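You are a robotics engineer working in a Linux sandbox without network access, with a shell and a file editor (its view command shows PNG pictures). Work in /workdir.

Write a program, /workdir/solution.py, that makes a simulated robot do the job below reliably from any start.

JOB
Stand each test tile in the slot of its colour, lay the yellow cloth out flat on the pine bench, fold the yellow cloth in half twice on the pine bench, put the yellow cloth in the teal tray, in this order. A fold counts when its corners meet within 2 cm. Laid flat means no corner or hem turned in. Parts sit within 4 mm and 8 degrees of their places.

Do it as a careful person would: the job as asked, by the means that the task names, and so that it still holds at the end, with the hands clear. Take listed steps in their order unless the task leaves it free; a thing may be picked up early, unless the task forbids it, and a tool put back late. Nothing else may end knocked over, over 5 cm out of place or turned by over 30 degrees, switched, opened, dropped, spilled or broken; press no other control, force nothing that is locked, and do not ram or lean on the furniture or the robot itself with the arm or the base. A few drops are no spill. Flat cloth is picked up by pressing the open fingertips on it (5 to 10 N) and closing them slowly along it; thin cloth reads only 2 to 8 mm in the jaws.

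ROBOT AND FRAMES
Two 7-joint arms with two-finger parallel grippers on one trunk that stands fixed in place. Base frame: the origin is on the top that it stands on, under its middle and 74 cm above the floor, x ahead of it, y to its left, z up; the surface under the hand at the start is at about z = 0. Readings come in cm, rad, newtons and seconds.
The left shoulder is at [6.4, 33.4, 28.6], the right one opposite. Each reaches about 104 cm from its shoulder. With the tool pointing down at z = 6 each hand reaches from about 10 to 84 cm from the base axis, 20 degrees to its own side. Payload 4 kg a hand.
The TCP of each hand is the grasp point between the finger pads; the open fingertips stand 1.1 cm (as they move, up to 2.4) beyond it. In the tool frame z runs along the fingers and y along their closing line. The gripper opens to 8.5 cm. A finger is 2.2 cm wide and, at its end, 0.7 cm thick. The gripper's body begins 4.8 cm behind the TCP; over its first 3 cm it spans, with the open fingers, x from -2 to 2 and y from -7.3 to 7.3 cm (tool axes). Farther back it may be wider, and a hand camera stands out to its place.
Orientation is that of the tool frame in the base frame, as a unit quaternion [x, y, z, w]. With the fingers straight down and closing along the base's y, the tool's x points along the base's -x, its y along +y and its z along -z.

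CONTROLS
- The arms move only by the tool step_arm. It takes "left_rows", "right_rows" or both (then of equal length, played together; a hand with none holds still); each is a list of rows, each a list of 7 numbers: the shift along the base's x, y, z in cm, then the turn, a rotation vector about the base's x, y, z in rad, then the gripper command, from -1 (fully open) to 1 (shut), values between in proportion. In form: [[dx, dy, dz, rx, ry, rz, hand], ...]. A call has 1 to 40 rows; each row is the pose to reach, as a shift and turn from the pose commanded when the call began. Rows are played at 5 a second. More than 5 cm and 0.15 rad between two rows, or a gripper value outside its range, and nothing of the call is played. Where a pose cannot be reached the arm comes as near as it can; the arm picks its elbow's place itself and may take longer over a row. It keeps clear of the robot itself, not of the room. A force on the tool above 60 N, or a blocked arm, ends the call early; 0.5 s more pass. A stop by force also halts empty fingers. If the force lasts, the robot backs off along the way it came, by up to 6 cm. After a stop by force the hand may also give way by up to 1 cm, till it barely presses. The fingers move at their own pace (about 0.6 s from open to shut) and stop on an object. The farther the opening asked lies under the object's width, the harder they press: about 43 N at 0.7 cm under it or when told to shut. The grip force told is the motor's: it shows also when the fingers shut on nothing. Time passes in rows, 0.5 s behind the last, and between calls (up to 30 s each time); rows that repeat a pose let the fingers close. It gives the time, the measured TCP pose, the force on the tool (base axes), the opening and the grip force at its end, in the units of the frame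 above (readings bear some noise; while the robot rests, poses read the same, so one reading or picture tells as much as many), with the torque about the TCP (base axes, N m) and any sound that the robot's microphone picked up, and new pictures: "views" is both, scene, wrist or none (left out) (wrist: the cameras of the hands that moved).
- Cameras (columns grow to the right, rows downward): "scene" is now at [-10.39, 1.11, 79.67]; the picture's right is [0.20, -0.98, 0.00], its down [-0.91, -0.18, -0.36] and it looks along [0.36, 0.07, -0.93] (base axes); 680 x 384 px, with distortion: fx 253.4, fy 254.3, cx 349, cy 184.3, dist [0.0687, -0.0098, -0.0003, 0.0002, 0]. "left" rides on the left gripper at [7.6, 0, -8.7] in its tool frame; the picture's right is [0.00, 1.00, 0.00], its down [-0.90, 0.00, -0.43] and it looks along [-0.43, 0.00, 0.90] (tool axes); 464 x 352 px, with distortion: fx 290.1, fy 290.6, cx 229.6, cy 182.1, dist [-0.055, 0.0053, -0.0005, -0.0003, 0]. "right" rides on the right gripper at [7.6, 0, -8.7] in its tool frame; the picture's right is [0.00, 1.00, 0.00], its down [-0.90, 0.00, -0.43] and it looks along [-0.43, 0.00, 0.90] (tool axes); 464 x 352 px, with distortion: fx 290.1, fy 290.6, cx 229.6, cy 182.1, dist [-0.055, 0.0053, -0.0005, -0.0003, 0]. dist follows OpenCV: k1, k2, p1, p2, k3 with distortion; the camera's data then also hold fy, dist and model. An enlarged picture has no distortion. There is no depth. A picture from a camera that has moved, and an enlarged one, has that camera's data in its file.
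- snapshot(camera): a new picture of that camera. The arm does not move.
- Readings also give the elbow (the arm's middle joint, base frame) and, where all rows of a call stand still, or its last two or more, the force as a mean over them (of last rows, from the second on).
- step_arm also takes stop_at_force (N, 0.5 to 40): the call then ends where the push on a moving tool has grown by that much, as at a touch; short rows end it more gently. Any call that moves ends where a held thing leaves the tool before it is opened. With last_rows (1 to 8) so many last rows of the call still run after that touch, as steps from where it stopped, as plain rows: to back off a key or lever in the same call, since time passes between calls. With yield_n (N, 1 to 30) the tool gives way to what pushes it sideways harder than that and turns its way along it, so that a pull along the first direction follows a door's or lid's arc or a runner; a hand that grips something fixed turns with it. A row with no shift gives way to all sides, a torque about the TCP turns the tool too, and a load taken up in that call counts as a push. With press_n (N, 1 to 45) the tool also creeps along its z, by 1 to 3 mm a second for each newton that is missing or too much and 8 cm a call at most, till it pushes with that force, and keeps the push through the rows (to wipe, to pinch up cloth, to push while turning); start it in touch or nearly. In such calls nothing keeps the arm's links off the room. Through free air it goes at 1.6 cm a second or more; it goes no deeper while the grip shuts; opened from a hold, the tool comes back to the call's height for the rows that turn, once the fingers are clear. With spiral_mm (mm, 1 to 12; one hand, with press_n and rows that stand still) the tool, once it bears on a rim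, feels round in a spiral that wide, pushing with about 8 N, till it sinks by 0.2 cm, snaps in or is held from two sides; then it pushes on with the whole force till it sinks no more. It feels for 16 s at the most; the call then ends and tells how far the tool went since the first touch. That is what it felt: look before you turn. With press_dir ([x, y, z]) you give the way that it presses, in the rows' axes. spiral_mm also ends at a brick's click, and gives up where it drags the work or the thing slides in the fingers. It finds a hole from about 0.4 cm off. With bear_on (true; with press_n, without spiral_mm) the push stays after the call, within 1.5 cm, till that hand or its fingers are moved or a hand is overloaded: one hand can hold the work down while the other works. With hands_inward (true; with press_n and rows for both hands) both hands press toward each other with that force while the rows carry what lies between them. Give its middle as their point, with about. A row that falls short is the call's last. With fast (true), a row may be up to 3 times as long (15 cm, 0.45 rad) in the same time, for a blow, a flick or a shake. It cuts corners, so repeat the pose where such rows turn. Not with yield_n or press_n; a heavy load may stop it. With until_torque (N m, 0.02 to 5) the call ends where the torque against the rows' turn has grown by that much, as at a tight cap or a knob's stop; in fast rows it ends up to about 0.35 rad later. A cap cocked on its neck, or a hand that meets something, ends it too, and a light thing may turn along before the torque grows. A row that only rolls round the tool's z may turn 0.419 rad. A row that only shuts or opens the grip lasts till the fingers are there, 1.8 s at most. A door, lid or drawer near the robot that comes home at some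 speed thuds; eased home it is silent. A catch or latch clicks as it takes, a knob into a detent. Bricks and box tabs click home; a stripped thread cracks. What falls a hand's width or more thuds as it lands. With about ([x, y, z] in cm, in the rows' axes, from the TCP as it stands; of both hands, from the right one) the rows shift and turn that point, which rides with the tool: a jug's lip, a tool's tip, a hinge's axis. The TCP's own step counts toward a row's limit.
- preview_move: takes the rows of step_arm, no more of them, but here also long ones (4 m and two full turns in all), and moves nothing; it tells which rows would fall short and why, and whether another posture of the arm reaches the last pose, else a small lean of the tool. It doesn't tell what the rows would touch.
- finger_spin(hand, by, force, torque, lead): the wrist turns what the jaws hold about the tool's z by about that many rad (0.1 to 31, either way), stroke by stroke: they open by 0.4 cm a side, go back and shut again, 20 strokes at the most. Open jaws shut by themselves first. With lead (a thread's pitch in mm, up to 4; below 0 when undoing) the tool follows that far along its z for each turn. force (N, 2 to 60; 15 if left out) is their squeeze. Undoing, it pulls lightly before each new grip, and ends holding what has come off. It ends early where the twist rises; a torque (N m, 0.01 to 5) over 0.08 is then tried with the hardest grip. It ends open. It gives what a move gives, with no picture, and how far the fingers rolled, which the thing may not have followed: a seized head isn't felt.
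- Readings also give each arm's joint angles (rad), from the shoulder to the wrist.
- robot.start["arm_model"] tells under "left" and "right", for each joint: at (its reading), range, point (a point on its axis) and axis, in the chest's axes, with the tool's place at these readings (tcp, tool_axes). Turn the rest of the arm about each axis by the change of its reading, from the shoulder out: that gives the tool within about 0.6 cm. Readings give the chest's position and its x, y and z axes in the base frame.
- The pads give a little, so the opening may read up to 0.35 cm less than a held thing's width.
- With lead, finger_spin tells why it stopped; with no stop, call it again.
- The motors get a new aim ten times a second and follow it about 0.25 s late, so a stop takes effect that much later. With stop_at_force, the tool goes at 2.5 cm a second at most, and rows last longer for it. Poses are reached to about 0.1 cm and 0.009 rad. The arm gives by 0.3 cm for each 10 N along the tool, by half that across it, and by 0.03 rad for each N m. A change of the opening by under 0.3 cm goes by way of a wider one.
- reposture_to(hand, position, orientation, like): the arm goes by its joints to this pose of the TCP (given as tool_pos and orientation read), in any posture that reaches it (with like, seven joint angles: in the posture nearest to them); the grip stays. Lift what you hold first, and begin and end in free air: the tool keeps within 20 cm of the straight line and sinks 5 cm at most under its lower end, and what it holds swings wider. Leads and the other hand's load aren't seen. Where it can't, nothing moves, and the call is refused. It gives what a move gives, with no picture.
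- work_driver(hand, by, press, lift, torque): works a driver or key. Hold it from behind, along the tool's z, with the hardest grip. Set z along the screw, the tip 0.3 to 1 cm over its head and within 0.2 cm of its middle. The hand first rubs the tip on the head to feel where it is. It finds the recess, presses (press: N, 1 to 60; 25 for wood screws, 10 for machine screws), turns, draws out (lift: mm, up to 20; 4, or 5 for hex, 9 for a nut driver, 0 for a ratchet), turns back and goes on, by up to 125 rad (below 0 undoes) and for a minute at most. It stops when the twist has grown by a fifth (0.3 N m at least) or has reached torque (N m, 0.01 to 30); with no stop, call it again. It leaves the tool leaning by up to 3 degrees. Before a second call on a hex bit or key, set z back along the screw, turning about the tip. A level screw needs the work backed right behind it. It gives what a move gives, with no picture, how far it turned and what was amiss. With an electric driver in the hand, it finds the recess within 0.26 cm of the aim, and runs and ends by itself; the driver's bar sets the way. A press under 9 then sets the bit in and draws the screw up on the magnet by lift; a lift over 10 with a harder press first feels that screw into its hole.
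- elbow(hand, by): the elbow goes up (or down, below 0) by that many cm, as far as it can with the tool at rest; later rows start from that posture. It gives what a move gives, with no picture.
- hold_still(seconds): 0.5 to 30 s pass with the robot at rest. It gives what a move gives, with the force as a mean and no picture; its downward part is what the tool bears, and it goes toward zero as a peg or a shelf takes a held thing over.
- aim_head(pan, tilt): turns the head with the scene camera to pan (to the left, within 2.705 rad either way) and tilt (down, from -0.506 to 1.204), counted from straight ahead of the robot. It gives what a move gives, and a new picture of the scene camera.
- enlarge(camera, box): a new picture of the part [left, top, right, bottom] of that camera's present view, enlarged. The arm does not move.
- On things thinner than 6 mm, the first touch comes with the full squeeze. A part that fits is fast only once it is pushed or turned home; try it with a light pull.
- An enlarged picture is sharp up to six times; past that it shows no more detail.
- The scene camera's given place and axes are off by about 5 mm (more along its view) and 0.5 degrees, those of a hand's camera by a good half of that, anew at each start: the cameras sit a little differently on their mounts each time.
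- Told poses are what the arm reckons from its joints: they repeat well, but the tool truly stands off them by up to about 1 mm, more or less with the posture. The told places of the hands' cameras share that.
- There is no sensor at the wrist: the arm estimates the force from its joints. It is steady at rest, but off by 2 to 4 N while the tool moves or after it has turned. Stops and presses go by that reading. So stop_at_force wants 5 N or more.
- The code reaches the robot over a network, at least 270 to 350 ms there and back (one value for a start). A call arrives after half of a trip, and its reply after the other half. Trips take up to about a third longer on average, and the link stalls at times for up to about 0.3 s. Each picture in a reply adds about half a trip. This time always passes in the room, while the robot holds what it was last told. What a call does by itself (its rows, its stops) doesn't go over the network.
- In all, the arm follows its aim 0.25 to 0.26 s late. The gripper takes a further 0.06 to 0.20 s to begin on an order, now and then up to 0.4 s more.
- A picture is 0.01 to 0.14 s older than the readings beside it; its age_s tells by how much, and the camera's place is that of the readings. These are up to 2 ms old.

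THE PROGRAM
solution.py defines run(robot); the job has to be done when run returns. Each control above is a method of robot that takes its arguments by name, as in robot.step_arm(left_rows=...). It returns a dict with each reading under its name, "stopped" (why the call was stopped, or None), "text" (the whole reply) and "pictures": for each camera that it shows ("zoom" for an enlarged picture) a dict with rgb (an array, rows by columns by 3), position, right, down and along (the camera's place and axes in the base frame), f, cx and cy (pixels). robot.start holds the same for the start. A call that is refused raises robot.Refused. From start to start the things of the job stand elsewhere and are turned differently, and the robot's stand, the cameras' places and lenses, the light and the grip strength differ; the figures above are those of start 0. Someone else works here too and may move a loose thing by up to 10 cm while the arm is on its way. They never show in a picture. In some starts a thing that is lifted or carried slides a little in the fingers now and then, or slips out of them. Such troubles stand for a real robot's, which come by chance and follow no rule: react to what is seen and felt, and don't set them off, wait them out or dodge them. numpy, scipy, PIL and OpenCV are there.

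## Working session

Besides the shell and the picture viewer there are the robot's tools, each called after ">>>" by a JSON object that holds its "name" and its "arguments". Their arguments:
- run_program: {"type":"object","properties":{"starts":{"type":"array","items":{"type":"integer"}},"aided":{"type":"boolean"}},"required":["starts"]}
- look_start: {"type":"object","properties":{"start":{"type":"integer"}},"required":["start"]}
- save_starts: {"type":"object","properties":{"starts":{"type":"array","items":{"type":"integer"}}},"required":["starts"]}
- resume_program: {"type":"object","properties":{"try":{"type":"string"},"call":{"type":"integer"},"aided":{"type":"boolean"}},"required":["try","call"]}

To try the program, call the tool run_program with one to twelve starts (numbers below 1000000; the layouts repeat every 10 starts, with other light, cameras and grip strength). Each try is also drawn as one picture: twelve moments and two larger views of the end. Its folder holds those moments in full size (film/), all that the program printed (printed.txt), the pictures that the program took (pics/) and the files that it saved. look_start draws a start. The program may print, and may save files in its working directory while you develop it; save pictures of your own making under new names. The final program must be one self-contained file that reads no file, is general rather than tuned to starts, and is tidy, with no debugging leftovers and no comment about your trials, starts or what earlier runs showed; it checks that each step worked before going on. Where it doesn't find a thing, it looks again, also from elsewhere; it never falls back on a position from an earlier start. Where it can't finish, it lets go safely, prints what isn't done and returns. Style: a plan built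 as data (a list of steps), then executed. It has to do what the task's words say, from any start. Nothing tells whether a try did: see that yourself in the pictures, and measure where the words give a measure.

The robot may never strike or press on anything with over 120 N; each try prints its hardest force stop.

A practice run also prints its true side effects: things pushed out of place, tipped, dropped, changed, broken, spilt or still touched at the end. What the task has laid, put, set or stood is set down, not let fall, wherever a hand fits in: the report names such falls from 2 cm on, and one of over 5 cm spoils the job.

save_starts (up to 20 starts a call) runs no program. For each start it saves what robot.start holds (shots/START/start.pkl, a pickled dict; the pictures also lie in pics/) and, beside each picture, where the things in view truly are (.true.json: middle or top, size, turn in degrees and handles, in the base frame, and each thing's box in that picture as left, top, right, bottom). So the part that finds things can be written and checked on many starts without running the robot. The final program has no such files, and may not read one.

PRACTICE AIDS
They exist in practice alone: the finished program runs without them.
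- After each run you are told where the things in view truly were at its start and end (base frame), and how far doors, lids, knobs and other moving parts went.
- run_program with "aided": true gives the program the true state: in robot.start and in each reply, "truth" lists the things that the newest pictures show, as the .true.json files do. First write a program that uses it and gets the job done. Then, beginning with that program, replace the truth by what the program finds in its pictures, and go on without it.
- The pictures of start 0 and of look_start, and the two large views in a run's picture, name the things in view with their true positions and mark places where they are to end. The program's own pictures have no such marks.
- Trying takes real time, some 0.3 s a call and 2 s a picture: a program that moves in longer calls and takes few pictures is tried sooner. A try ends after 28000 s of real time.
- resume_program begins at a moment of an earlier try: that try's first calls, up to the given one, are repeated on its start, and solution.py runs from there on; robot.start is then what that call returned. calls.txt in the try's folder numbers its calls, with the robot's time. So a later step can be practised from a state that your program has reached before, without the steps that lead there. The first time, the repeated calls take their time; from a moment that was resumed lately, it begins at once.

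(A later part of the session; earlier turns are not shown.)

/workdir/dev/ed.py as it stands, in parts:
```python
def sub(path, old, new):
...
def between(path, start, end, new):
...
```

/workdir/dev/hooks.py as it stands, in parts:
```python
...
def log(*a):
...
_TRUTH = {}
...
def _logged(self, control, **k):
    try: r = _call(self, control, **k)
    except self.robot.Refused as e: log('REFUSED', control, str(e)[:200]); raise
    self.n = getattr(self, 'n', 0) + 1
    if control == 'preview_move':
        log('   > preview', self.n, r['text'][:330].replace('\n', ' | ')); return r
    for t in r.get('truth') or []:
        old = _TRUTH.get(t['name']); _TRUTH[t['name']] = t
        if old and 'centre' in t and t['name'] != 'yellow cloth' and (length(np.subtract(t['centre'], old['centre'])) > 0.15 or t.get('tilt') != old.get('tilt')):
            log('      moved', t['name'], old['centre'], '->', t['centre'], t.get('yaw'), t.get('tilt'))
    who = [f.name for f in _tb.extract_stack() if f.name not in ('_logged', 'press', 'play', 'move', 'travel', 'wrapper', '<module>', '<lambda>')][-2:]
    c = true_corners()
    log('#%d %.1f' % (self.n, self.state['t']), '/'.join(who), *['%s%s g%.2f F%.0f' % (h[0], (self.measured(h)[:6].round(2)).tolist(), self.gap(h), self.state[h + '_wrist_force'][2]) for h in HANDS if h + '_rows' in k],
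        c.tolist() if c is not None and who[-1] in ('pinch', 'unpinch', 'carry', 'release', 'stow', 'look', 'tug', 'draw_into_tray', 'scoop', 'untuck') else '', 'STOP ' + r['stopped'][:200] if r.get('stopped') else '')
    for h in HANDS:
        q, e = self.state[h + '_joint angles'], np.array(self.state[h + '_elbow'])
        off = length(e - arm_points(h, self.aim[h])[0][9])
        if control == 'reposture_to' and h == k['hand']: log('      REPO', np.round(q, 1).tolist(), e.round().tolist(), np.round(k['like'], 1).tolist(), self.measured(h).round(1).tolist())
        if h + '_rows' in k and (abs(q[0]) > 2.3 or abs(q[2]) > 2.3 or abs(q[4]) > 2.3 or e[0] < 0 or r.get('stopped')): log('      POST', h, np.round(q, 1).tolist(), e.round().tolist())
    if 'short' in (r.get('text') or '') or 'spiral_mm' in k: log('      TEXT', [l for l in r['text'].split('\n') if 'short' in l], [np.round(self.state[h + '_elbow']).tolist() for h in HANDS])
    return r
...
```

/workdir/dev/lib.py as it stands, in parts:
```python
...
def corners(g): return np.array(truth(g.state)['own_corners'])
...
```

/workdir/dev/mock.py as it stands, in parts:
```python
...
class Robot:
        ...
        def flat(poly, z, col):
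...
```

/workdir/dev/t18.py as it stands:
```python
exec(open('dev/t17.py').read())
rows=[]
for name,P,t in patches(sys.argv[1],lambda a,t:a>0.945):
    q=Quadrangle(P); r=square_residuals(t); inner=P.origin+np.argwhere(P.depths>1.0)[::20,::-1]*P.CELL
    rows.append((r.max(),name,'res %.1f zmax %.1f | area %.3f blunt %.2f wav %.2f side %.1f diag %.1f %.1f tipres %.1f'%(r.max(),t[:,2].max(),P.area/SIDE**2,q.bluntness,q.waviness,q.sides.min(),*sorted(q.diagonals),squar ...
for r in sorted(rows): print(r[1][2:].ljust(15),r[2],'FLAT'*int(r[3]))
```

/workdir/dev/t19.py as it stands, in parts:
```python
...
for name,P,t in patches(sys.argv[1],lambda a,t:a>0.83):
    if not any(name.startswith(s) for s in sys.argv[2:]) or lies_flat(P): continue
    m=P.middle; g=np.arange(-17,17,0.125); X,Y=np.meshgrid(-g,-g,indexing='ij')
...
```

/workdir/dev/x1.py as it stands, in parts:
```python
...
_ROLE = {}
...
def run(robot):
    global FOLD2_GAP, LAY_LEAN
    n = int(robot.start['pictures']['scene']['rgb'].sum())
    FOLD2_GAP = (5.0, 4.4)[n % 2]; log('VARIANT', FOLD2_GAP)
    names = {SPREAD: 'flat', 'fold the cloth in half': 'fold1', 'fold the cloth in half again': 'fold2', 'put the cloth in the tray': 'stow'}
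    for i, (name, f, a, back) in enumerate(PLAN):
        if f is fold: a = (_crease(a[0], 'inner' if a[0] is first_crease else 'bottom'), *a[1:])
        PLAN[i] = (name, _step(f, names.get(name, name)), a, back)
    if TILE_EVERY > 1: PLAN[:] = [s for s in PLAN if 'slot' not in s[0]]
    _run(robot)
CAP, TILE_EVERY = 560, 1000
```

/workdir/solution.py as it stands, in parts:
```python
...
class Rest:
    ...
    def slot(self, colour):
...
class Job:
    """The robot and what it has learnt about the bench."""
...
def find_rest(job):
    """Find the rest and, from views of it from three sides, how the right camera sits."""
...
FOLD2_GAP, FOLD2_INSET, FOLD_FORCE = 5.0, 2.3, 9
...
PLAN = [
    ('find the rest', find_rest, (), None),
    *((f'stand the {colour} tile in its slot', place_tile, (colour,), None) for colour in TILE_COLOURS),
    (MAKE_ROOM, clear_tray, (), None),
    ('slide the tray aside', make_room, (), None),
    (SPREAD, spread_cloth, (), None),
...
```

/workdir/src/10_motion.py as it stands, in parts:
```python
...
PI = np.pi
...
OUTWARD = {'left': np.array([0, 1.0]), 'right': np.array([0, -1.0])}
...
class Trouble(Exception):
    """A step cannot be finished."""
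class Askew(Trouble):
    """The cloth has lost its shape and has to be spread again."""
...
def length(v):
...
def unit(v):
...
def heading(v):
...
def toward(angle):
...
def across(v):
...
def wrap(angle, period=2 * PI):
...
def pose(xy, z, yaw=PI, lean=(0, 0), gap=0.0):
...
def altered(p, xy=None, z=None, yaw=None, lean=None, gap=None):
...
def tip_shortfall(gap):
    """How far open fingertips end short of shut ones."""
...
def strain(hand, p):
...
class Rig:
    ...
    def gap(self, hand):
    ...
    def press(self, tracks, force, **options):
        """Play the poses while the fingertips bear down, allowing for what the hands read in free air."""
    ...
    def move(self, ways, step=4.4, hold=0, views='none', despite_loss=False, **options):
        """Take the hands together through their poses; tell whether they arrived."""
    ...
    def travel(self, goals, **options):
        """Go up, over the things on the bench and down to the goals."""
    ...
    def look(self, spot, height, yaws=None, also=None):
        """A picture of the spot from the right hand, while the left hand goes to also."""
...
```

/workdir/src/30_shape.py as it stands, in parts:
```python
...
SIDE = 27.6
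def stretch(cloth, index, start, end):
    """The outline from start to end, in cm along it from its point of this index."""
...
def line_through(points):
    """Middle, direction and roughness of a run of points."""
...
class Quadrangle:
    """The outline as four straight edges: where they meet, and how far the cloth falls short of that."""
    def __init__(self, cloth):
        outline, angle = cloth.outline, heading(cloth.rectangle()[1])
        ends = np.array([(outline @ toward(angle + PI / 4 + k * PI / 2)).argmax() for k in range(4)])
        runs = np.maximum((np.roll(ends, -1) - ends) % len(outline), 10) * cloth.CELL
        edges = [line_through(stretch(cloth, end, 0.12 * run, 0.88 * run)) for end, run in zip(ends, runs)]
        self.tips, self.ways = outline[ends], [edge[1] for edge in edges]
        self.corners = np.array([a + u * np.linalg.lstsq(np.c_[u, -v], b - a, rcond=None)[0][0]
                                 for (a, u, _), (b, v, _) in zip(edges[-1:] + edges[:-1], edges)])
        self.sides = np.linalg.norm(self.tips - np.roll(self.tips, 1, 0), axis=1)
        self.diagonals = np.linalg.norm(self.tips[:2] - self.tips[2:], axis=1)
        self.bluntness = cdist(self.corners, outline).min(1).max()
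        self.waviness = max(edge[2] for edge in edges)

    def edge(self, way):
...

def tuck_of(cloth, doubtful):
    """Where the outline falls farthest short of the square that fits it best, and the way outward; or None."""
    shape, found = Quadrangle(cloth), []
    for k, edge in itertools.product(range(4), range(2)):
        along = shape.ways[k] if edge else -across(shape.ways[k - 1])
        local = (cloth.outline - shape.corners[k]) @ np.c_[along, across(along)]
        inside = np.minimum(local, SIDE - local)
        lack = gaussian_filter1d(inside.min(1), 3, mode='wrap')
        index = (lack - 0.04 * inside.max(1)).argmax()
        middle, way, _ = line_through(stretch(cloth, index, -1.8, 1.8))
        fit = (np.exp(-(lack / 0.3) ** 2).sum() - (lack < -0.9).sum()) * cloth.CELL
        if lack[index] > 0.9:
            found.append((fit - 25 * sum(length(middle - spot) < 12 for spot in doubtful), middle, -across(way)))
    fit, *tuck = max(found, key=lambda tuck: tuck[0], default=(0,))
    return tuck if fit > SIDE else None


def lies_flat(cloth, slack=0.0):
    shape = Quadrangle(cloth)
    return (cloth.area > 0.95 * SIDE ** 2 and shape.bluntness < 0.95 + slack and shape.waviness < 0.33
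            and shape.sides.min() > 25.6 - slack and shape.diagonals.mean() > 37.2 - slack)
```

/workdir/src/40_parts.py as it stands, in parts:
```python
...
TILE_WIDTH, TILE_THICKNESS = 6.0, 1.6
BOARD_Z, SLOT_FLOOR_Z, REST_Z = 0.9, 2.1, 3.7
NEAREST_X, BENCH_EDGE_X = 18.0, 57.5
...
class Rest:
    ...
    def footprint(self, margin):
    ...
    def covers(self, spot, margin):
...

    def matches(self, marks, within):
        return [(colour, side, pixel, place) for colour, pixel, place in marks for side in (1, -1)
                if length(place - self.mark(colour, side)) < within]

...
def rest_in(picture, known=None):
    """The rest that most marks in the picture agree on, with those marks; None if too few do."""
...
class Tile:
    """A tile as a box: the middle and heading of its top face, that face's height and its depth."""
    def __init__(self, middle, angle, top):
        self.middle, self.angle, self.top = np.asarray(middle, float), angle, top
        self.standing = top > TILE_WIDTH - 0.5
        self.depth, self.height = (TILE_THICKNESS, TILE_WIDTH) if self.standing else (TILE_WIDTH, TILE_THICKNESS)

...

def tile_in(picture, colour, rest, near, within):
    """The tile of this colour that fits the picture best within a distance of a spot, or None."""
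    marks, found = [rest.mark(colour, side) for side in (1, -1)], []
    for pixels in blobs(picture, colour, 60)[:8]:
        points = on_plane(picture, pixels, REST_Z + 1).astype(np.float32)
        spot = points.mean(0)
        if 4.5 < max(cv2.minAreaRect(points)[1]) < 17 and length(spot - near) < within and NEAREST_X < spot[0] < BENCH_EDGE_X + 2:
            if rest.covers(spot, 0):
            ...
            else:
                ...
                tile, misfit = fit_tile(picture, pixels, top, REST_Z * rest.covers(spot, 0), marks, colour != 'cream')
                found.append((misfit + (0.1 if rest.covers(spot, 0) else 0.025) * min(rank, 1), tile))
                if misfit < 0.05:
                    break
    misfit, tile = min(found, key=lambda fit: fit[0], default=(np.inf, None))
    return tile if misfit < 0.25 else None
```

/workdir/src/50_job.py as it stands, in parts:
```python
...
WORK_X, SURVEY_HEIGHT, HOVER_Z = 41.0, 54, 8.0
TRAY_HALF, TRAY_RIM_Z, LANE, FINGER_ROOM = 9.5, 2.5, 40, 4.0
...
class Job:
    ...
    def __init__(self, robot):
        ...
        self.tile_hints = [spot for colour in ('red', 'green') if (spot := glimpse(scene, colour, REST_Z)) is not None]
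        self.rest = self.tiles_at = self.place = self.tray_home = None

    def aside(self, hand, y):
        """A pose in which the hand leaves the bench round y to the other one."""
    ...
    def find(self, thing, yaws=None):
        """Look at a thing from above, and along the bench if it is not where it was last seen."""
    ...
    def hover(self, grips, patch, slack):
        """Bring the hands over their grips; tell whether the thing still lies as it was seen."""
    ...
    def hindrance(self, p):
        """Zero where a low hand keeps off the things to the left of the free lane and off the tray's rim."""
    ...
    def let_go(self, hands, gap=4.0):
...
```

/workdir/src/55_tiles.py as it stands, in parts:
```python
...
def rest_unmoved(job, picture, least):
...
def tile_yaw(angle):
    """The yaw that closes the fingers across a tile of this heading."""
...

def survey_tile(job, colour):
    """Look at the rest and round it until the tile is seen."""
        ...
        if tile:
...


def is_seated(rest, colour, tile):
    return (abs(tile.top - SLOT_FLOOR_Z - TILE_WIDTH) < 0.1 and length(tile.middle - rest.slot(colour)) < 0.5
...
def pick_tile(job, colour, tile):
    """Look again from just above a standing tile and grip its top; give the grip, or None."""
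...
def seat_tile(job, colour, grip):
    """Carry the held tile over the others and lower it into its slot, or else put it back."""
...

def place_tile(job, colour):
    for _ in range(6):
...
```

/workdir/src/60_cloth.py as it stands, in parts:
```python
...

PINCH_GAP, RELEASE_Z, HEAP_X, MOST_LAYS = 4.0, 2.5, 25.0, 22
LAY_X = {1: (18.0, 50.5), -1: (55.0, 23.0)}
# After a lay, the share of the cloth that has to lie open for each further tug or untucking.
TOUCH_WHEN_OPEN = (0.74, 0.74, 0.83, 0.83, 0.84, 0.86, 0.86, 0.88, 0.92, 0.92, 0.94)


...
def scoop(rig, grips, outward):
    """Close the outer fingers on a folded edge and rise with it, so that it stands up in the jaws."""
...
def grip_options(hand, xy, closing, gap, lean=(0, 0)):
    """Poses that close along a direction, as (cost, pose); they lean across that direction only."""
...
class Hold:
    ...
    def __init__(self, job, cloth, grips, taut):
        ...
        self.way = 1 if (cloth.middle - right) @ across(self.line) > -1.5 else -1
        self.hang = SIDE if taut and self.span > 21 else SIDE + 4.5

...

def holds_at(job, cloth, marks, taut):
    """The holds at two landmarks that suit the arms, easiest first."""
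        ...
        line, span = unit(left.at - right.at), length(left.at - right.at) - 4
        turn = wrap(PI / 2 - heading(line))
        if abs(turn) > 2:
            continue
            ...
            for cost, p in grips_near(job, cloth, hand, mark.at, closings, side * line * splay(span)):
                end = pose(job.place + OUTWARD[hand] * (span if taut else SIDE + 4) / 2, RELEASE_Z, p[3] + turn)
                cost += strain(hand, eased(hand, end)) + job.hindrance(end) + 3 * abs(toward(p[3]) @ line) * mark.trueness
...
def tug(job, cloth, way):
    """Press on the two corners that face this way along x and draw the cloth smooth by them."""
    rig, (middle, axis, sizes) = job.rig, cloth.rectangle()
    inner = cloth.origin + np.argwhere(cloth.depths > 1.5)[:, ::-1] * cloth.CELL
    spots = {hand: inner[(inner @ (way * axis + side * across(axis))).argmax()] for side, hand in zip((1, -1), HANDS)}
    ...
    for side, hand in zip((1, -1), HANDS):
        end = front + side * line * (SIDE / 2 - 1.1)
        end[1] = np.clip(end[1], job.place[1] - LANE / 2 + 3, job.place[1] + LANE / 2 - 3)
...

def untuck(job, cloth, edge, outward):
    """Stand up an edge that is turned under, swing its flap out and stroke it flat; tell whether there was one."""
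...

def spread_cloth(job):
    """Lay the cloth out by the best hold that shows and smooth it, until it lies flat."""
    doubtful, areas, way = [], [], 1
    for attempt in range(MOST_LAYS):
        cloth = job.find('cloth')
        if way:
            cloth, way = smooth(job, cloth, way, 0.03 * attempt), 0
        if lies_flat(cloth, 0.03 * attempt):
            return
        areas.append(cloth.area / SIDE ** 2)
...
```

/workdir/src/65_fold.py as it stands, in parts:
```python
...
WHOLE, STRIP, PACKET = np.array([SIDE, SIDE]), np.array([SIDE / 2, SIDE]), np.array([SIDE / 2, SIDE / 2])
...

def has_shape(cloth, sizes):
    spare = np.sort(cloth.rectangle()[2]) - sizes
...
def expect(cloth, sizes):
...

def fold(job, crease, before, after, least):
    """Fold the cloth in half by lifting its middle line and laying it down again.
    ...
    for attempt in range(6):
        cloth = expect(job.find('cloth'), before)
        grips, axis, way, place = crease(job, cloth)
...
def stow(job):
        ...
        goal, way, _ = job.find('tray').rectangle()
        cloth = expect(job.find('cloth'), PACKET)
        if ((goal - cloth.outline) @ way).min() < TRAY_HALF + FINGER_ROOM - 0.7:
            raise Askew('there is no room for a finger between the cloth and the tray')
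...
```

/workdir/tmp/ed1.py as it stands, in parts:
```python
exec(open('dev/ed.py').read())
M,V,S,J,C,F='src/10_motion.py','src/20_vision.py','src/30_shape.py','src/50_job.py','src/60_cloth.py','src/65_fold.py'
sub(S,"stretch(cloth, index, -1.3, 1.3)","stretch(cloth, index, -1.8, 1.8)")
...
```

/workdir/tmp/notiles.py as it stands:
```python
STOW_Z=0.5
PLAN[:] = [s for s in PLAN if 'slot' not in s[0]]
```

View /workdir/tmp/m.png

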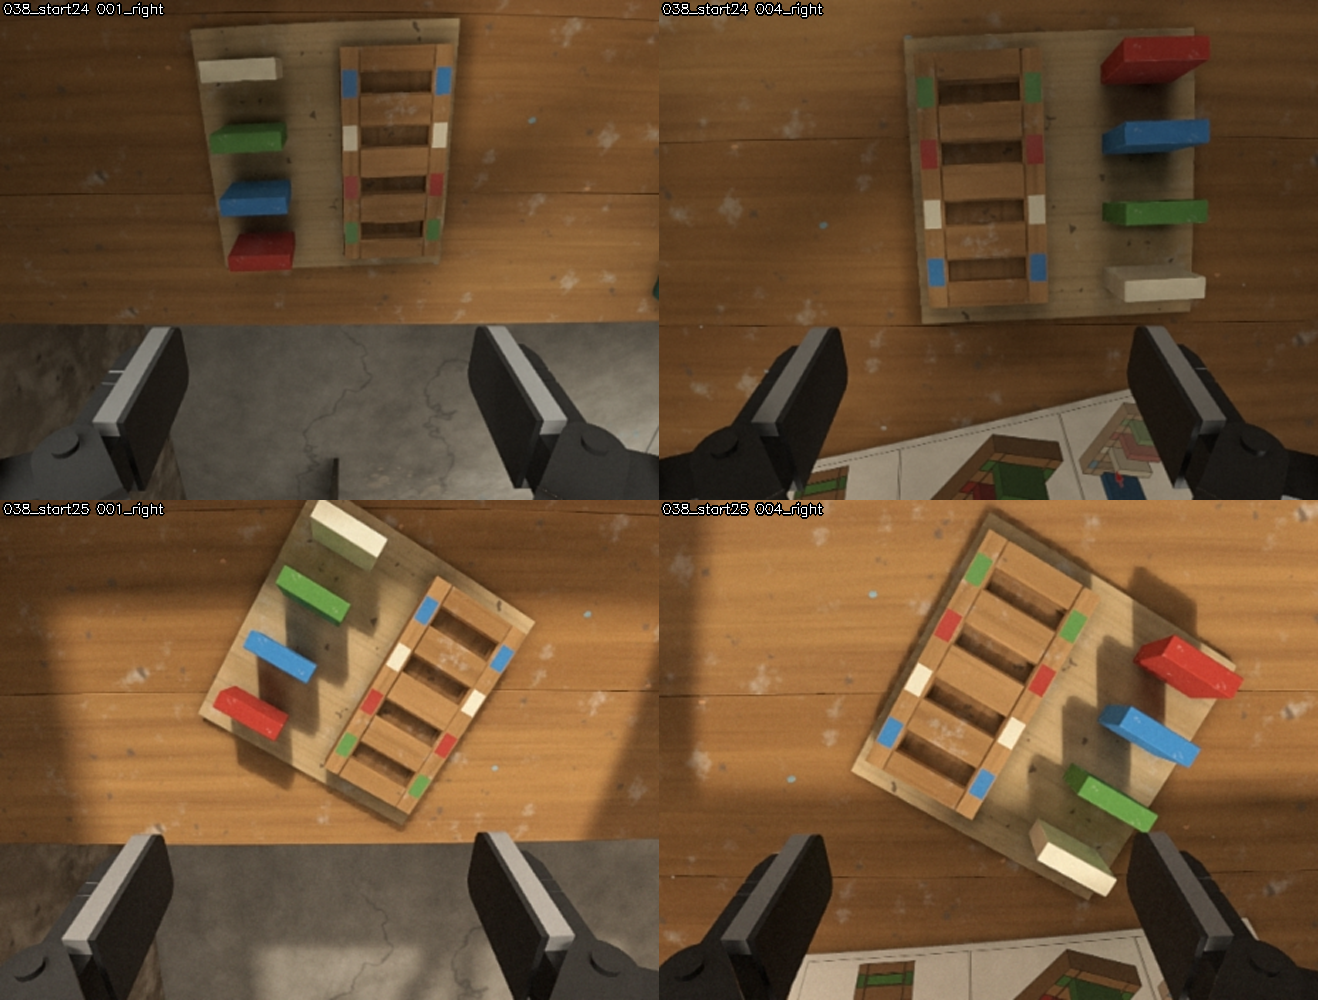

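```bash
cd /workdir; cat > tmp/e.py <<'E'
exec(open('dev/ed.py').read())
S,C,F,T,P='src/30_shape.py','src/60_cloth.py','src/65_fold.py','src/55_tiles.py','src/40_parts.py'
sub(S,'''        self.diagonals = np.linalg.norm(self.tips[:2] - self.tips[2:], axis=1)
        self.bluntness = cdist(self.corners, outline).min(1).max()
        self.waviness = max(edge[2] for edge in edges)
''','''        self.lacks = cdist(self.corners, outline).min(1)
        self.bluntness, self.waviness = self.lacks.max(), max(edge[2] for edge in edges)

    def off_square(self):
        """How far the worst tip lies from its place in the whole cloth's square."""
        tips = ((self.tips - self.tips.mean(0)) @ [1, 1j]) * (-1j) ** np.arange(4)
        return np.abs(tips - tips.sum() / abs(tips.sum()) * SIDE / np.sqrt(2)).max()
''')
s=open(S).read(); i=s.index('def tuck_of')
open(S,'w').write(s[:i]+'''def tuck_of(cloth, doubtful):
    """Where a corner or hem seems turned in, as (place, way outward, depth of the flap); or None."""
    shape, found = Quadrangle(cloth), []
    if shape.waviness < 0.3 and shape.bluntness > 1.0:
        k = shape.lacks.argmax()
        index = np.linalg.norm(cloth.outline - shape.corners[k], axis=1).argmin()
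        middle, way, _ = line_through(stretch(cloth, index, -1.2, 1.2))
        return middle, unit(shape.ways[k - 1] - shape.ways[k] - across(way)), shape.bluntness
    for k, edge in itertools.product(range(4), range(2)):
        along = shape.ways[k] if edge else -across(shape.ways[k - 1])
        local = (cloth.outline - shape.corners[k]) @ np.c_[along, across(along)]
        inside = np.minimum(local, SIDE - local)
        lack = gaussian_filter1d(inside.min(1), 3, mode='wrap')
        index = (lack - 0.04 * inside.max(1)).argmax()
        middle, way, _ = line_through(stretch(cloth, index, -1.8, 1.8))
        fit = (np.exp(-(lack / 0.3) ** 2).sum() - (lack < -0.9).sum()) * cloth.CELL
        if lack[index] > 1.4:
            found.append((fit - 25 * sum(length(middle - spot) < 12 for spot in doubtful), middle, -across(way), lack[index]))
    fit, *tuck = max(found, key=lambda tuck: tuck[0], default=(0,))
    return tuck if fit > SIDE else None


def lies_flat(cloth, slack):
    shape = Quadrangle(cloth)
    return max(shape.off_square(), shape.bluntness / 0.9, shape.waviness / 0.25, (1 - cloth.area / SIDE ** 2) / 0.03) < 1 + slack


def has_shape(cloth, sizes, slack):
    shape = Quadrangle(cloth)
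    spare = np.sort(shape.sides) - np.repeat(sizes, 2)
    return max(spare.max() / 0.5, -spare.min() / 2.3, shape.bluntness / 1.5, shape.waviness / 0.29) < 1 + slack


''')
between(F,'def has_shape','def fold(','''def expect(cloth, sizes, slack=0.0):
    if not has_shape(cloth, sizes, slack):
        raise Askew('the cloth does not lie square')
    return cloth


''')
sub(F,"cloth = expect(job.find('cloth'), before)","cloth = expect(job.find('cloth'), before, 0.15)")
sub(F,"""        cloth = expect(job.find('cloth'), PACKET)
        if ((goal""","""        cloth = expect(job.find('cloth'), PACKET, 0.3)
        if ((goal""")
sub(F,"""        cloth = expect(job.find('cloth'), PACKET)
        goal, way""","""        cloth = expect(job.find('cloth'), PACKET, 0.5)
        goal, way""")
sub(C,'''# After a lay, the share of the cloth that has to lie open for each further tug or untucking.
TOUCH_WHEN_OPEN = (0.74, 0.74, 0.83, 0.83, 0.84, 0.86, 0.86, 0.88, 0.92, 0.92, 0.94)
''','')
sub(C,'MOST_LAYS = 4.0, 2.5, 25.0, 22','MOST_LAYS = 4.0, 2.5, 25.0, 30')
sub(C,"self.hang = SIDE if taut and self.span > 21 else SIDE + 4.5","self.hang = SIDE if taut else SIDE + 4.5")
sub(C,"def holds_at(job, cloth, marks, taut):","def holds_at(job, cloth, marks, straight):")
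sub(C,"        turn = wrap(PI / 2 - heading(line))\n        if abs(turn) > 2:","        turn, taut = wrap(PI / 2 - heading(line)), straight and span > 21\n        if abs(turn) > 2:")
sub(C,"(span if taut else SIDE + 4) / 2","(SIDE - 4 if straight else SIDE + 2) / 2")
sub(C,"cloth.depths > 1.5)","cloth.depths > 1.25)")
sub(C,"(SIDE / 2 - 1.1)","(SIDE / 2 - 0.8)")
between(C,'def untuck','def spread_cloth','''def grip_across(job, cloth, spot, outward, gap):
    """The hand that best closes across an edge of the cloth at a spot, and its pose."""
    return min(((cost + strain(hand, altered(p, lean=p[4:6] - 0.6 * outward)) + job.hindrance(p)
                 - 0.1 * (spot - cloth.middle) @ OUTWARD[hand], hand, p)
                for hand in HANDS for cost, p in grip_options(hand, spot, outward, gap)), key=lambda option: option[0])[1:]


def opening(start, outward, width, tilt):
    """Poses in which the inner fingertip stays and the outer one, lifted by the tilt, moves outward."""
    return [altered(start, start[:2] + outward * gap / 2, start[2] - tip_shortfall(gap), gap=gap,
                    lean=start[4:6] - outward * tilt / (gap + 2)) for gap in np.r_[np.zeros(4), np.linspace(0, width, 9), width]]


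def stroke(job, cloth, edge, outward, depth):
    """Pin the cloth with one fingertip and glide out over it with the other, to open a flap that lies on top."""
    inside = min(depth + 2.6, 5.5)
    hand, grip = grip_across(job, cloth, edge - inside * outward, outward, 0)
    path = opening(altered(grip, z=length(grip[4:6]) + 0.5), outward, min(inside + depth, 8), 0.35)
    if job.hover({hand: grip}, cloth, 1.0) and job.rig.move({hand: path[0]}, step=2.5):
        job.rig.press({hand: path}, 7, press_dir=[0, 0, -1])
    job.let_go([hand])


def untuck(job, cloth, edge, outward, depth):
    """Stand up an edge that is turned under, swing its flap out and draw it flat."""
    rig, (hand, grip) = job.rig, grip_across(job, cloth, edge - 0.8 * outward, outward, 3.0)
    floor = length(grip[4:6])

    def station(out, z, lean=0.0):
        return altered(grip, edge + out * outward, floor + z, lean=grip[4:6] + lean * outward, gap=0)

    if job.hover({hand: grip}, cloth, 1.0) and scoop(rig, {hand: altered(grip, z=floor + 0.1)}, outward):
        rig.move({hand: [station(-2.3, 2.2), station(-2.3, 2.2, -0.6), station(-3, 1, -0.6), station(-4, 0.6, -0.6),
                         station(-4.3, 0.4)]}, step=0.9, despite_loss=True)
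        rig.press({hand: opening(station(-4.3, 0.4), outward, min(depth + 2.8, 5.5), 0.05)}, 8)
    job.let_go([hand])


# The touches that follow a lay, each with the share of the cloth that has to lie open for it.
TOUCHES = ((tug, 0.74), (tug, 0.76), (stroke, 0.83), (tug, 0.84), (untuck, 0.84), (tug, 0.84), (stroke, 0.86), (untuck, 0.88),
           (tug, 0.86), (stroke, 0.9), (tug, 0.9), (untuck, 0.92), (tug, 0.9), (tug, 0.94))


def smooth(job, cloth, way):
    """Touch up a cloth that lies nearly open; give it as it then lies."""
    tried = []
    for touch, least in TOUCHES:
        if lies_flat(cloth, job.patience_spent) or cloth.area < least * SIDE ** 2:
            break
        tuck = tuck_of(cloth, tried) if touch is not tug else None
        if tuck and tuck[0][0] < BENCH_EDGE_X - 2.5:
            touch(job, cloth, *tuck)
            tried, way = tried + [tuck[0]] * (touch is untuck), 1 if tuck[0][0] > cloth.middle[0] else -1
        else:
            way = -way if way * (cloth.middle[0] - WORK_X) > 0 else way
            tug(job, cloth, way)
            way = -way
        job.patience_spent = min(job.patience_spent + 0.02, 0.3)
        cloth = job.find('cloth')
    return cloth


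''')
sub(C,'''    doubtful, areas, way = [], [], 1
    for attempt in range(MOST_LAYS):
        cloth = job.find('cloth')
        if way:
            cloth, way = smooth(job, cloth, way, 0.03 * attempt), 0
        if lies_flat(cloth, 0.03 * attempt):
''','''    doubtful, areas, way, job.patience_spent = [], [], 1, 0.0
    for _ in range(MOST_LAYS):
        cloth = job.find('cloth')
        if way:
            cloth, way = smooth(job, cloth, way), 0
        if lies_flat(cloth, job.patience_spent):
''')
import re
s=open(C).read().replace('patience_spent','leeway'); open(C,'w').write(s)
sub('src/50_job.py',"        self.rest = self.tiles_at = self.place = self.tray_home = None\n","        self.rest = self.tiles_at = self.place = self.tray_home = None\n        self.leeway = 0.0  # how much the test for lying flat has been eased\n")
# tiles
between(T,'def survey_tile','def is_seated','''def free_spot(job):
    """The middle of the bare bench between the rest and the tray."""
    edge, tray = job.rest.footprint(1.5)[:, 1].max(), job.last_seen['tray']
    return np.array([WORK_X - 2, edge + (11 if tray is None else np.clip((tray[1] - TRAY_HALF - edge) / 2, 7, 11))])


def survey_tile(job, colour):
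    """Look at the rest and round it until the tile is seen; at last a leaning tile passes as a lying one."""
    tiles_at = job.rest.middle if job.tiles_at is None else job.tiles_at
    for beside, height, turn, worst in ((tiles_at, 38, 0, 0.25), (free_spot(job), 50, 0, 0.25), (tiles_at, 44, PI / 2, 0.25),
                                        (tiles_at, 44, -PI / 2, 0.25), (tiles_at, 50, 0, 0.9)):
        picture = job.rig.look((job.rest.middle + beside) / 2, height + 6 * (job.tiles_at is None),
                               [tile_yaw(job.rest.angle + PI / 2) + turn])
        found = rest_in(picture, job.rest)
        if not found:
            continue
        if len(found[1]) >= 6 or not rest_unmoved(job, picture, 3):
            job.rest = found[0]
        tile = tile_in(picture, colour, job.rest, job.rest.middle, 32, worst)
        if tile:
            return tile if tile.misfit < 0.25 else Tile(tile.middle, tile.angle, job.rest.ground(tile.middle) + TILE_THICKNESS)
    raise Trouble(f'the {colour} tile is not to be seen')


''')
s=open(T).read(); i=s.index('def place_tile')
open(T,'w').write(s[:i]+'''def shift_by_edges(job, grip, end):
    """Grip a lying tile by two opposite edges and set it down with the hand at end; tell whether it got there."""
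    rig, held = job.rig, False
    if rig.travel({'right': altered(grip, z=grip[2] + 5)}):
        rig.move({'right': grip}, step=0.8, stop_at_force=12)
    if rig.aim['right'][2] < grip[2] + 1:
        rig.move({'right': altered(rig.aim['right'], gap=0)}, hold=3)
        way = [altered(grip, z=12, gap=0), altered(end, z=12), altered(end, z=end[2] + 4)]
        held = rig.gap('right') > 1 and rig.move({'right': way}, step=2.2) and rig.gap('right') > 1
    if held:
        rig.move({'right': altered(end, z=end[2] - 0.2)}, step=0.5, stop_at_force=8)
    job.let_go(['right'], 8)
    return held


def raise_tile(job, colour, tile, attempt):
    """Bring a fallen tile to the bare bench, take it there with the wrist leaning and tip it upright."""
    spot, yaw, lean = free_spot(job), 1.25, PI / 4
    clear_of_row = job.rest.angle + wrap(tile.angle - job.rest.angle, PI / 2) + attempt % 2 * PI / 2
    grip = pose(tile.middle, tile.top - TILE_THICKNESS - 0.2, tile_yaw(clear_of_row), gap=8)
    if shift_by_edges(job, grip, pose(spot, -0.2, yaw)):
        tile = tile_in(job.rig.look(spot, 26, [PI / 2]), colour, job.rest, spot, 8)
        if tile and not tile.standing:
            way = toward(yaw + wrap(tile.angle - yaw, PI / 2))
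            shift_by_edges(job, pose(tile.middle + 0.8 * way, 0.7, heading(way), way * lean, 8),
                           pose(spot, TILE_WIDTH / 2 + 0.8, heading(way), -way * lean))


def place_tile(job, colour):
    falls = itertools.count()
    for _ in range(9):
        tile = survey_tile(job, colour)
        if is_seated(job.rest, colour, tile):
            return
        if job.tiles_at is None:
            job.tiles_at = tile.middle
        if not tile.standing:
            raise_tile(job, colour, tile, next(falls))
        elif (grip := pick_tile(job, colour, tile)) is not None:
            seat_tile(job, colour, grip)
    raise Trouble(f'the {colour} tile does not go into its slot')


''')
sub(P,'''    def matches(self''','''    def ground(self, spot):
        """The height of what a tile at this spot most likely bears on."""
        return REST_Z if self.covers(spot, 0) else BOARD_Z

    def matches(self''')
sub(P,"self.middle, self.angle, self.top = np.asarray(middle, float), angle, top\n","self.middle, self.angle, self.top, self.misfit = np.asarray(middle, float), angle, top, 0.0\n")
sub(P,"def tile_in(picture, colour, rest, near, within):","def tile_in(picture, colour, rest, near, within, worst=0.25):")
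sub(P,'''                found.append((misfit + (0.1 if rest.covers(spot, 0) else 0.025) * min(rank, 1), tile))
''','''                tile.misfit = misfit + (0.1 if rest.covers(spot, 0) else 0.025) * min(rank, 1)
                found.append(tile)
''')
sub(P,'''    misfit, tile = min(found, key=lambda fit: fit[0], default=(np.inf, None))
    return tile if misfit < 0.25 else None
''','''    return min((tile for tile in found if tile.misfit < worst), key=lambda tile: tile.misfit, default=None)
''')
E
python3 tmp/e.py; grep -n "diagonals\|lies_flat(" src/*.py dev/hooks.py dev/draw.py dev/seq.py dev/x1.py; sed -i 's/lies_flat(P)/lies_flat(P,0)/' dev/t19.py dev/t18.py; cat dev/seq.py; cat dev/mock.py | head -60
```

```text
src/30_shape.py:127:def lies_flat(cloth, slack):
src/60_cloth.py:314:        if lies_flat(cloth, job.leeway) or cloth.area < least * SIDE ** 2:
src/60_cloth.py:336:        if lies_flat(cloth, job.leeway):
import re,sys
for f in sys.argv[1:]:
    out=[];act=''
    for l in open(f+'/log.txt'):
        if l.startswith('RES flat'): out.append('FLAT |')
        if l.startswith('== cloth'):
            m=re.search(r'misfit \[\s*(\S+)\s+(\S+?)\s*\] open (\S+)',l)
            if m: out.append(act+(' %s'%m[3][1:] if float(m[3])<0.85 else ' %s(%.1f,%.2f)'%(m[3][1:] if m[3][0]=='0' else '1.',float(m[1]),float(m[2]))))
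            act=''
        elif l.startswith('#'):
            w=l.split()[2]
            for k,s in (('lay_by_hold','H'),('lay_by_point','P'),('tug','T'),('unpinch','miss'),('untuck','U'),('stroke','S')):
                if k in w and s not in act: act+=s
        elif 'MOVED' in l: act+='mv'
    print(f[5:],' '.join(out))
"""crude kinematic stand-in for the robot: catches typos, row limits, reach"""
import sys, os, pickle, json, numpy as np, cv2, inspect
from scipy.spatial.transform import Rotation as R
os.makedirs('/workdir/tmp/mock', exist_ok=True); os.chdir('/workdir/tmp/mock')
S = {}; exec(compile(open('/workdir/solution.py').read(), 'solution.py', 'exec'), S)
class Robot:
    class Refused(Exception): pass
    def __init__(s, n):
        s.start = pickle.load(open(f'/workdir/shots/{n}/start.pkl', 'rb')); s.t = 0
        T = {}
        for c in ('scene', 'right'): T.update({t['name']: t for t in json.load(open(f'/workdir/shots/{n}/pics/000_{c}.true.json'))['things']})
        s.p = {h: np.array(s.start[h + '_tool_pos'], float) for h in S['HANDS']}; s.R = {h: R.from_quat(s.start[h + '_orientation']) for h in s.p}; s.g = {h: 8.5 for h in s.p}
        s.rest = S['Rest'](T['curing rest']['centre'][:2], np.radians(T['curing rest']['yaw'] - 90), ('blue', 'cream', 'red', 'green'))
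        ax = S['toward'](s.rest.angle); s.tiles = {c: S['Tile'](s.rest.middle - 13.3 * S['across'](ax) + ax * 5.6 * (i - 1.5), s.rest.angle + np.pi / 2, 6.9) for i, c in enumerate(['cream', 'green', 'blue', 'red'])}
        s.dy = T['yellow cloth']['centre'][1] + 14; s.tray = np.array([46.8, -17.4 + s.dy]); s.held = None
        s.cloth = np.array([[36, -14], [28, -8], [17, -6], [13, -9], [15, -17], [20, -20], [31, -19]]) + [0, s.dy]; s.stage = 0; s.worst = 0
    def pic(s, h):
        p = dict(s.start['pictures'][h]); 
        if h == 'scene': return p
        p['position'] = s.p[h] + s.R[h].apply([7.6, 0, -8.7]); p['right'], p['down'], p['along'] = s.R[h].apply([[0, 1, 0], [-0.9032, 0, -0.4292], [-0.4292, 0, 0.9032]])
        v, u = np.indices((352, 464)); xy = S['on_plane'](p, np.dstack([u, v]), 0.2); im = np.zeros((352, 464, 3), np.uint8); im[:] = (130, 90, 55)
        def flat(poly, z, col):
            xy = S['on_plane'](p, np.dstack([u, v]), z); m = np.zeros((2000, 2000), np.uint8); cv2.fillPoly(m, [np.int32((np.array(poly) + [20, 120]) * 10)], 1)
            i = np.clip(np.int32((xy + [20, 120]) * 10), 0, 1999); im[m[i[..., 1], i[..., 0]] > 0] = col
        sq = np.array([(1, 1), (1, -1), (-1, -1), (-1, 1)])
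        flat(np.array([40, 19 + s.dy]) + sq * [10, 13], 1, (55, 65, 85)); flat(s.tray + sq * 9.5, 2.5, (70, 110, 105)); flat(s.cloth, 0.2, (170, 135, 45))
        C = dict(green=(70, 110, 55), red=(140, 50, 45), cream=(200, 180, 150), blue=(65, 100, 135)); ax = S['toward'](s.rest.angle)
        for c in C:
            for side in (1, -1):
                q = s.rest.mark(c, side) + (sq * [1.15, 0.62]) @ np.array([ax, S['across'](ax)]); cv2.fillPoly(im, [np.int32(S['project'](p, np.c_[q, [3.7] * 4]) * 16)], C[c], shift=4)
        for c, t in s.tiles.items():
            if s.held != c: cv2.fillPoly(im, [np.int32(t.silhouette(p) * 16)], C[c], shift=4)
        p['rgb'] = im; return p
    def reply(s, cams):
        r = dict(t=round(s.t, 1), stopped=None, text='', pictures={c: s.pic(c) for c in cams})
        for h in s.p: r.update({h + '_tool_pos': s.p[h].tolist(), h + '_orientation': s.R[h].as_quat().tolist(), h + '_finger_gap': max(s.g[h], 1.55 if s.held in s.tiles and h == 'right' else 0.3), h + '_joint angles': [0, -.2, 0, 0, 0, 0, 0], h + '_wrist_force': [0, 0, 0], h + '_elbow': [0, 0, 0]})
        return r
    def preview_move(s, **k): assert len({len(v) for v in k.values()}) == 1; return dict(stopped=None, text='every row is in reach', pictures={})
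    def reposture_to(s, hand, position, orientation, like): s.p[hand] = np.array(position); s.R[hand] = R.from_quat(orientation); return s.reply([])
    def snapshot(s, camera): return s.reply([camera])
    def step_arm(s, left_rows=None, right_rows=None, views='none', **k):
        rows = {h: np.array(r) for h, r in (('left', left_rows), ('right', right_rows)) if r is not None}; json.dumps([left_rows, right_rows, k])
        assert len({len(r) for r in rows.values()}) == 1
        stack = [f.function for f in inspect.stack()]
        for h, r in rows.items():
            assert 1 <= len(r) <= 40
            z = np.vstack([np.zeros(7), r]); step = np.linalg.norm(np.diff(z[:, :3], axis=0), axis=1).max(); turn = (R.from_rotvec(z[1:, 3:6]) * R.from_rotvec(z[:-1, 3:6]).inv()).magnitude().max()
            assert step <= 5 and turn <= 0.15, (step, turn)
            for row in r:
                q = s.p[h] + row[:3]; w = q - (R.from_rotvec(row[3:6]) * s.R[h]).apply([0, 0, 31]) - S['SHOULDER'][h]; d = np.linalg.norm(w)
                if not 25.5 < d < 72: print('REACH', h, round(d, 1), q.round(0), stack[2:6]); break
            s.p[h] = s.p[h] + r[-1, :3]; s.R[h] = R.from_rotvec(r[-1, 3:6]) * s.R[h]; g = (1 - r[-1, 6]) * 4.25
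            if h == 'right':
                tip = s.p[h] + s.R[h].apply([0, 0, 2.4])
                if g < 0.1 and s.held is None:
                    s.held = next((c for c, t in s.tiles.items() if np.linalg.norm(t.middle - tip[:2]) < 1), 'tray' if 'slide_tray' in stack else None); s.at = tip
                elif g > 2 and s.held:
                    if s.held == 'tray':
                        if np.linalg.norm(s.cloth.mean(0) - s.tray) < 5: s.cloth = s.cloth + (tip - s.at)[:2]
                        s.tray = s.tray + (tip - s.at)[:2]
```

```bash
cd /workdir; cat > tmp/e.py <<'E'
exec(open('dev/ed.py').read())
C='src/60_cloth.py'
sub(C,"            way = -way if way * (cloth.middle[0] - WORK_X) > 0 else way\n","            way = -way if (way * (cloth.outline[:, 0] - WORK_X + 5)).max() > 19 else way\n")
X='dev/x1.py'
sub(X,"    FOLD2_GAP = (5.0, 4.4)[n % 2]; log('VARIANT', FOLD2_GAP)\n","    _ROLE['n'] = n; log('VARIANT', n % 3)\n")
sub(X,"    if TILE_EVERY > 1: PLAN","    if n % TILE_EVERY: PLAN")
sub(X,"CAP, TILE_EVERY = 560, 1000","""CAP, TILE_EVERY = 680, 3
_seat = seat_tile
def seat_tile(job, colour, grip):
    if colour not in ('green', 'cream') or colour in _ROLE: return _seat(job, colour, grip)
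    _ROLE[colour] = 1; u = (0.15, 0.4, 0.6, 0.85)[(_ROLE['n'] // 3 + (colour == 'cream') * 2) % 4]
    at = grip[:2] + u * (job.rest.slot(colour) - grip[:2]); p = altered(grip, xy=at, z=12.1)
    job.rig.move({'right': [altered(grip, z=12.1), p, altered(p, lean=0.35 * across(toward(p[3])))]}); job.let_go(['right']); log('RES dropped', colour, u)
_raise = raise_tile
def raise_tile(job, colour, tile, attempt):
    log('RES raise', colour, attempt, job.rig.state['t'], tile.middle.round(1), round(np.degrees(tile.angle) % 90), tile.top, round(tile.misfit, 2), [_TRUTH[colour + ' test tile'].get(k) for k in ('centre', 'yaw', 'tilt')])
    _raise(job, colour, tile, attempt)""")
sub('dev/hooks.py',"'scoop', 'untuck')","'scoop', 'untuck', 'stroke')")
E
python3 tmp/e.py; cat src/*.py tmp/notiles.py > solution.py; python3 dev/mock.py 0 2>&1 | tail -8; cat > tmp/t.py <<'E'
def run(robot):
    job=Job(robot); find_rest(job)
    t=Tile([40,-70],0.3,2.5)
    global tile_in
    tile_in=lambda *a: Tile(a[3],1.2,1.6)
    raise_tile(job,'red',t,0); raise_tile(job,'red',t,1); print('raised')
    job.place=np.array([41,job.last_seen['tray'][1]+5.]); 
    robot.cloth=job.place+np.array([[-13.8,-13.8],[-13.8,13.8],[13.8,13.8],[13.8,-11],[11,-13.8]]); robot.tray=robot.tray-[0,30]; job.last_seen['tray']=robot.tray; job.last_seen['cloth']=job.place
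    c=job.find('cloth'); k=tuck_of(c,[]); print(k, lies_flat(c,0), Quadrangle(c).off_square()); stroke(job,c,*k); untuck(job,c,*k); smooth(job,c,1); print(job.leeway)
E
cat src/*.py tmp/t.py > solution.py; python3 dev/mock.py 0 2>&1 | tail; python3 dev/mock.py 1 2>&1 | tail; python3 dev/t19.py tmp/all38.pkl 038_start26 038_start34 036_start17 036_start23
```

```text
REACH right 25.2 [ 22. -24.   3.] ['play', 'move', 'set_down', 'lay_by_hold']
The job is done.
done 430.5 [ 47.39972067 -14.90000085]
raised
(array([ 53.50350087, -24.57902557]), array([ 0.71146179, -0.70272478]), np.float64(1.8335122721398869)) False 1.6047285018509085
0.27999999999999997
done 281.7 [ 46.8 -47.5]
raised
(array([ 53.33095957, -38.11686478]), array([ 0.70607554, -0.70813652]), np.float64(1.9890134117207379)) False 1.5954092392094672
0.27999999999999997
done 281.7 [ 46.8 -62.5]
```

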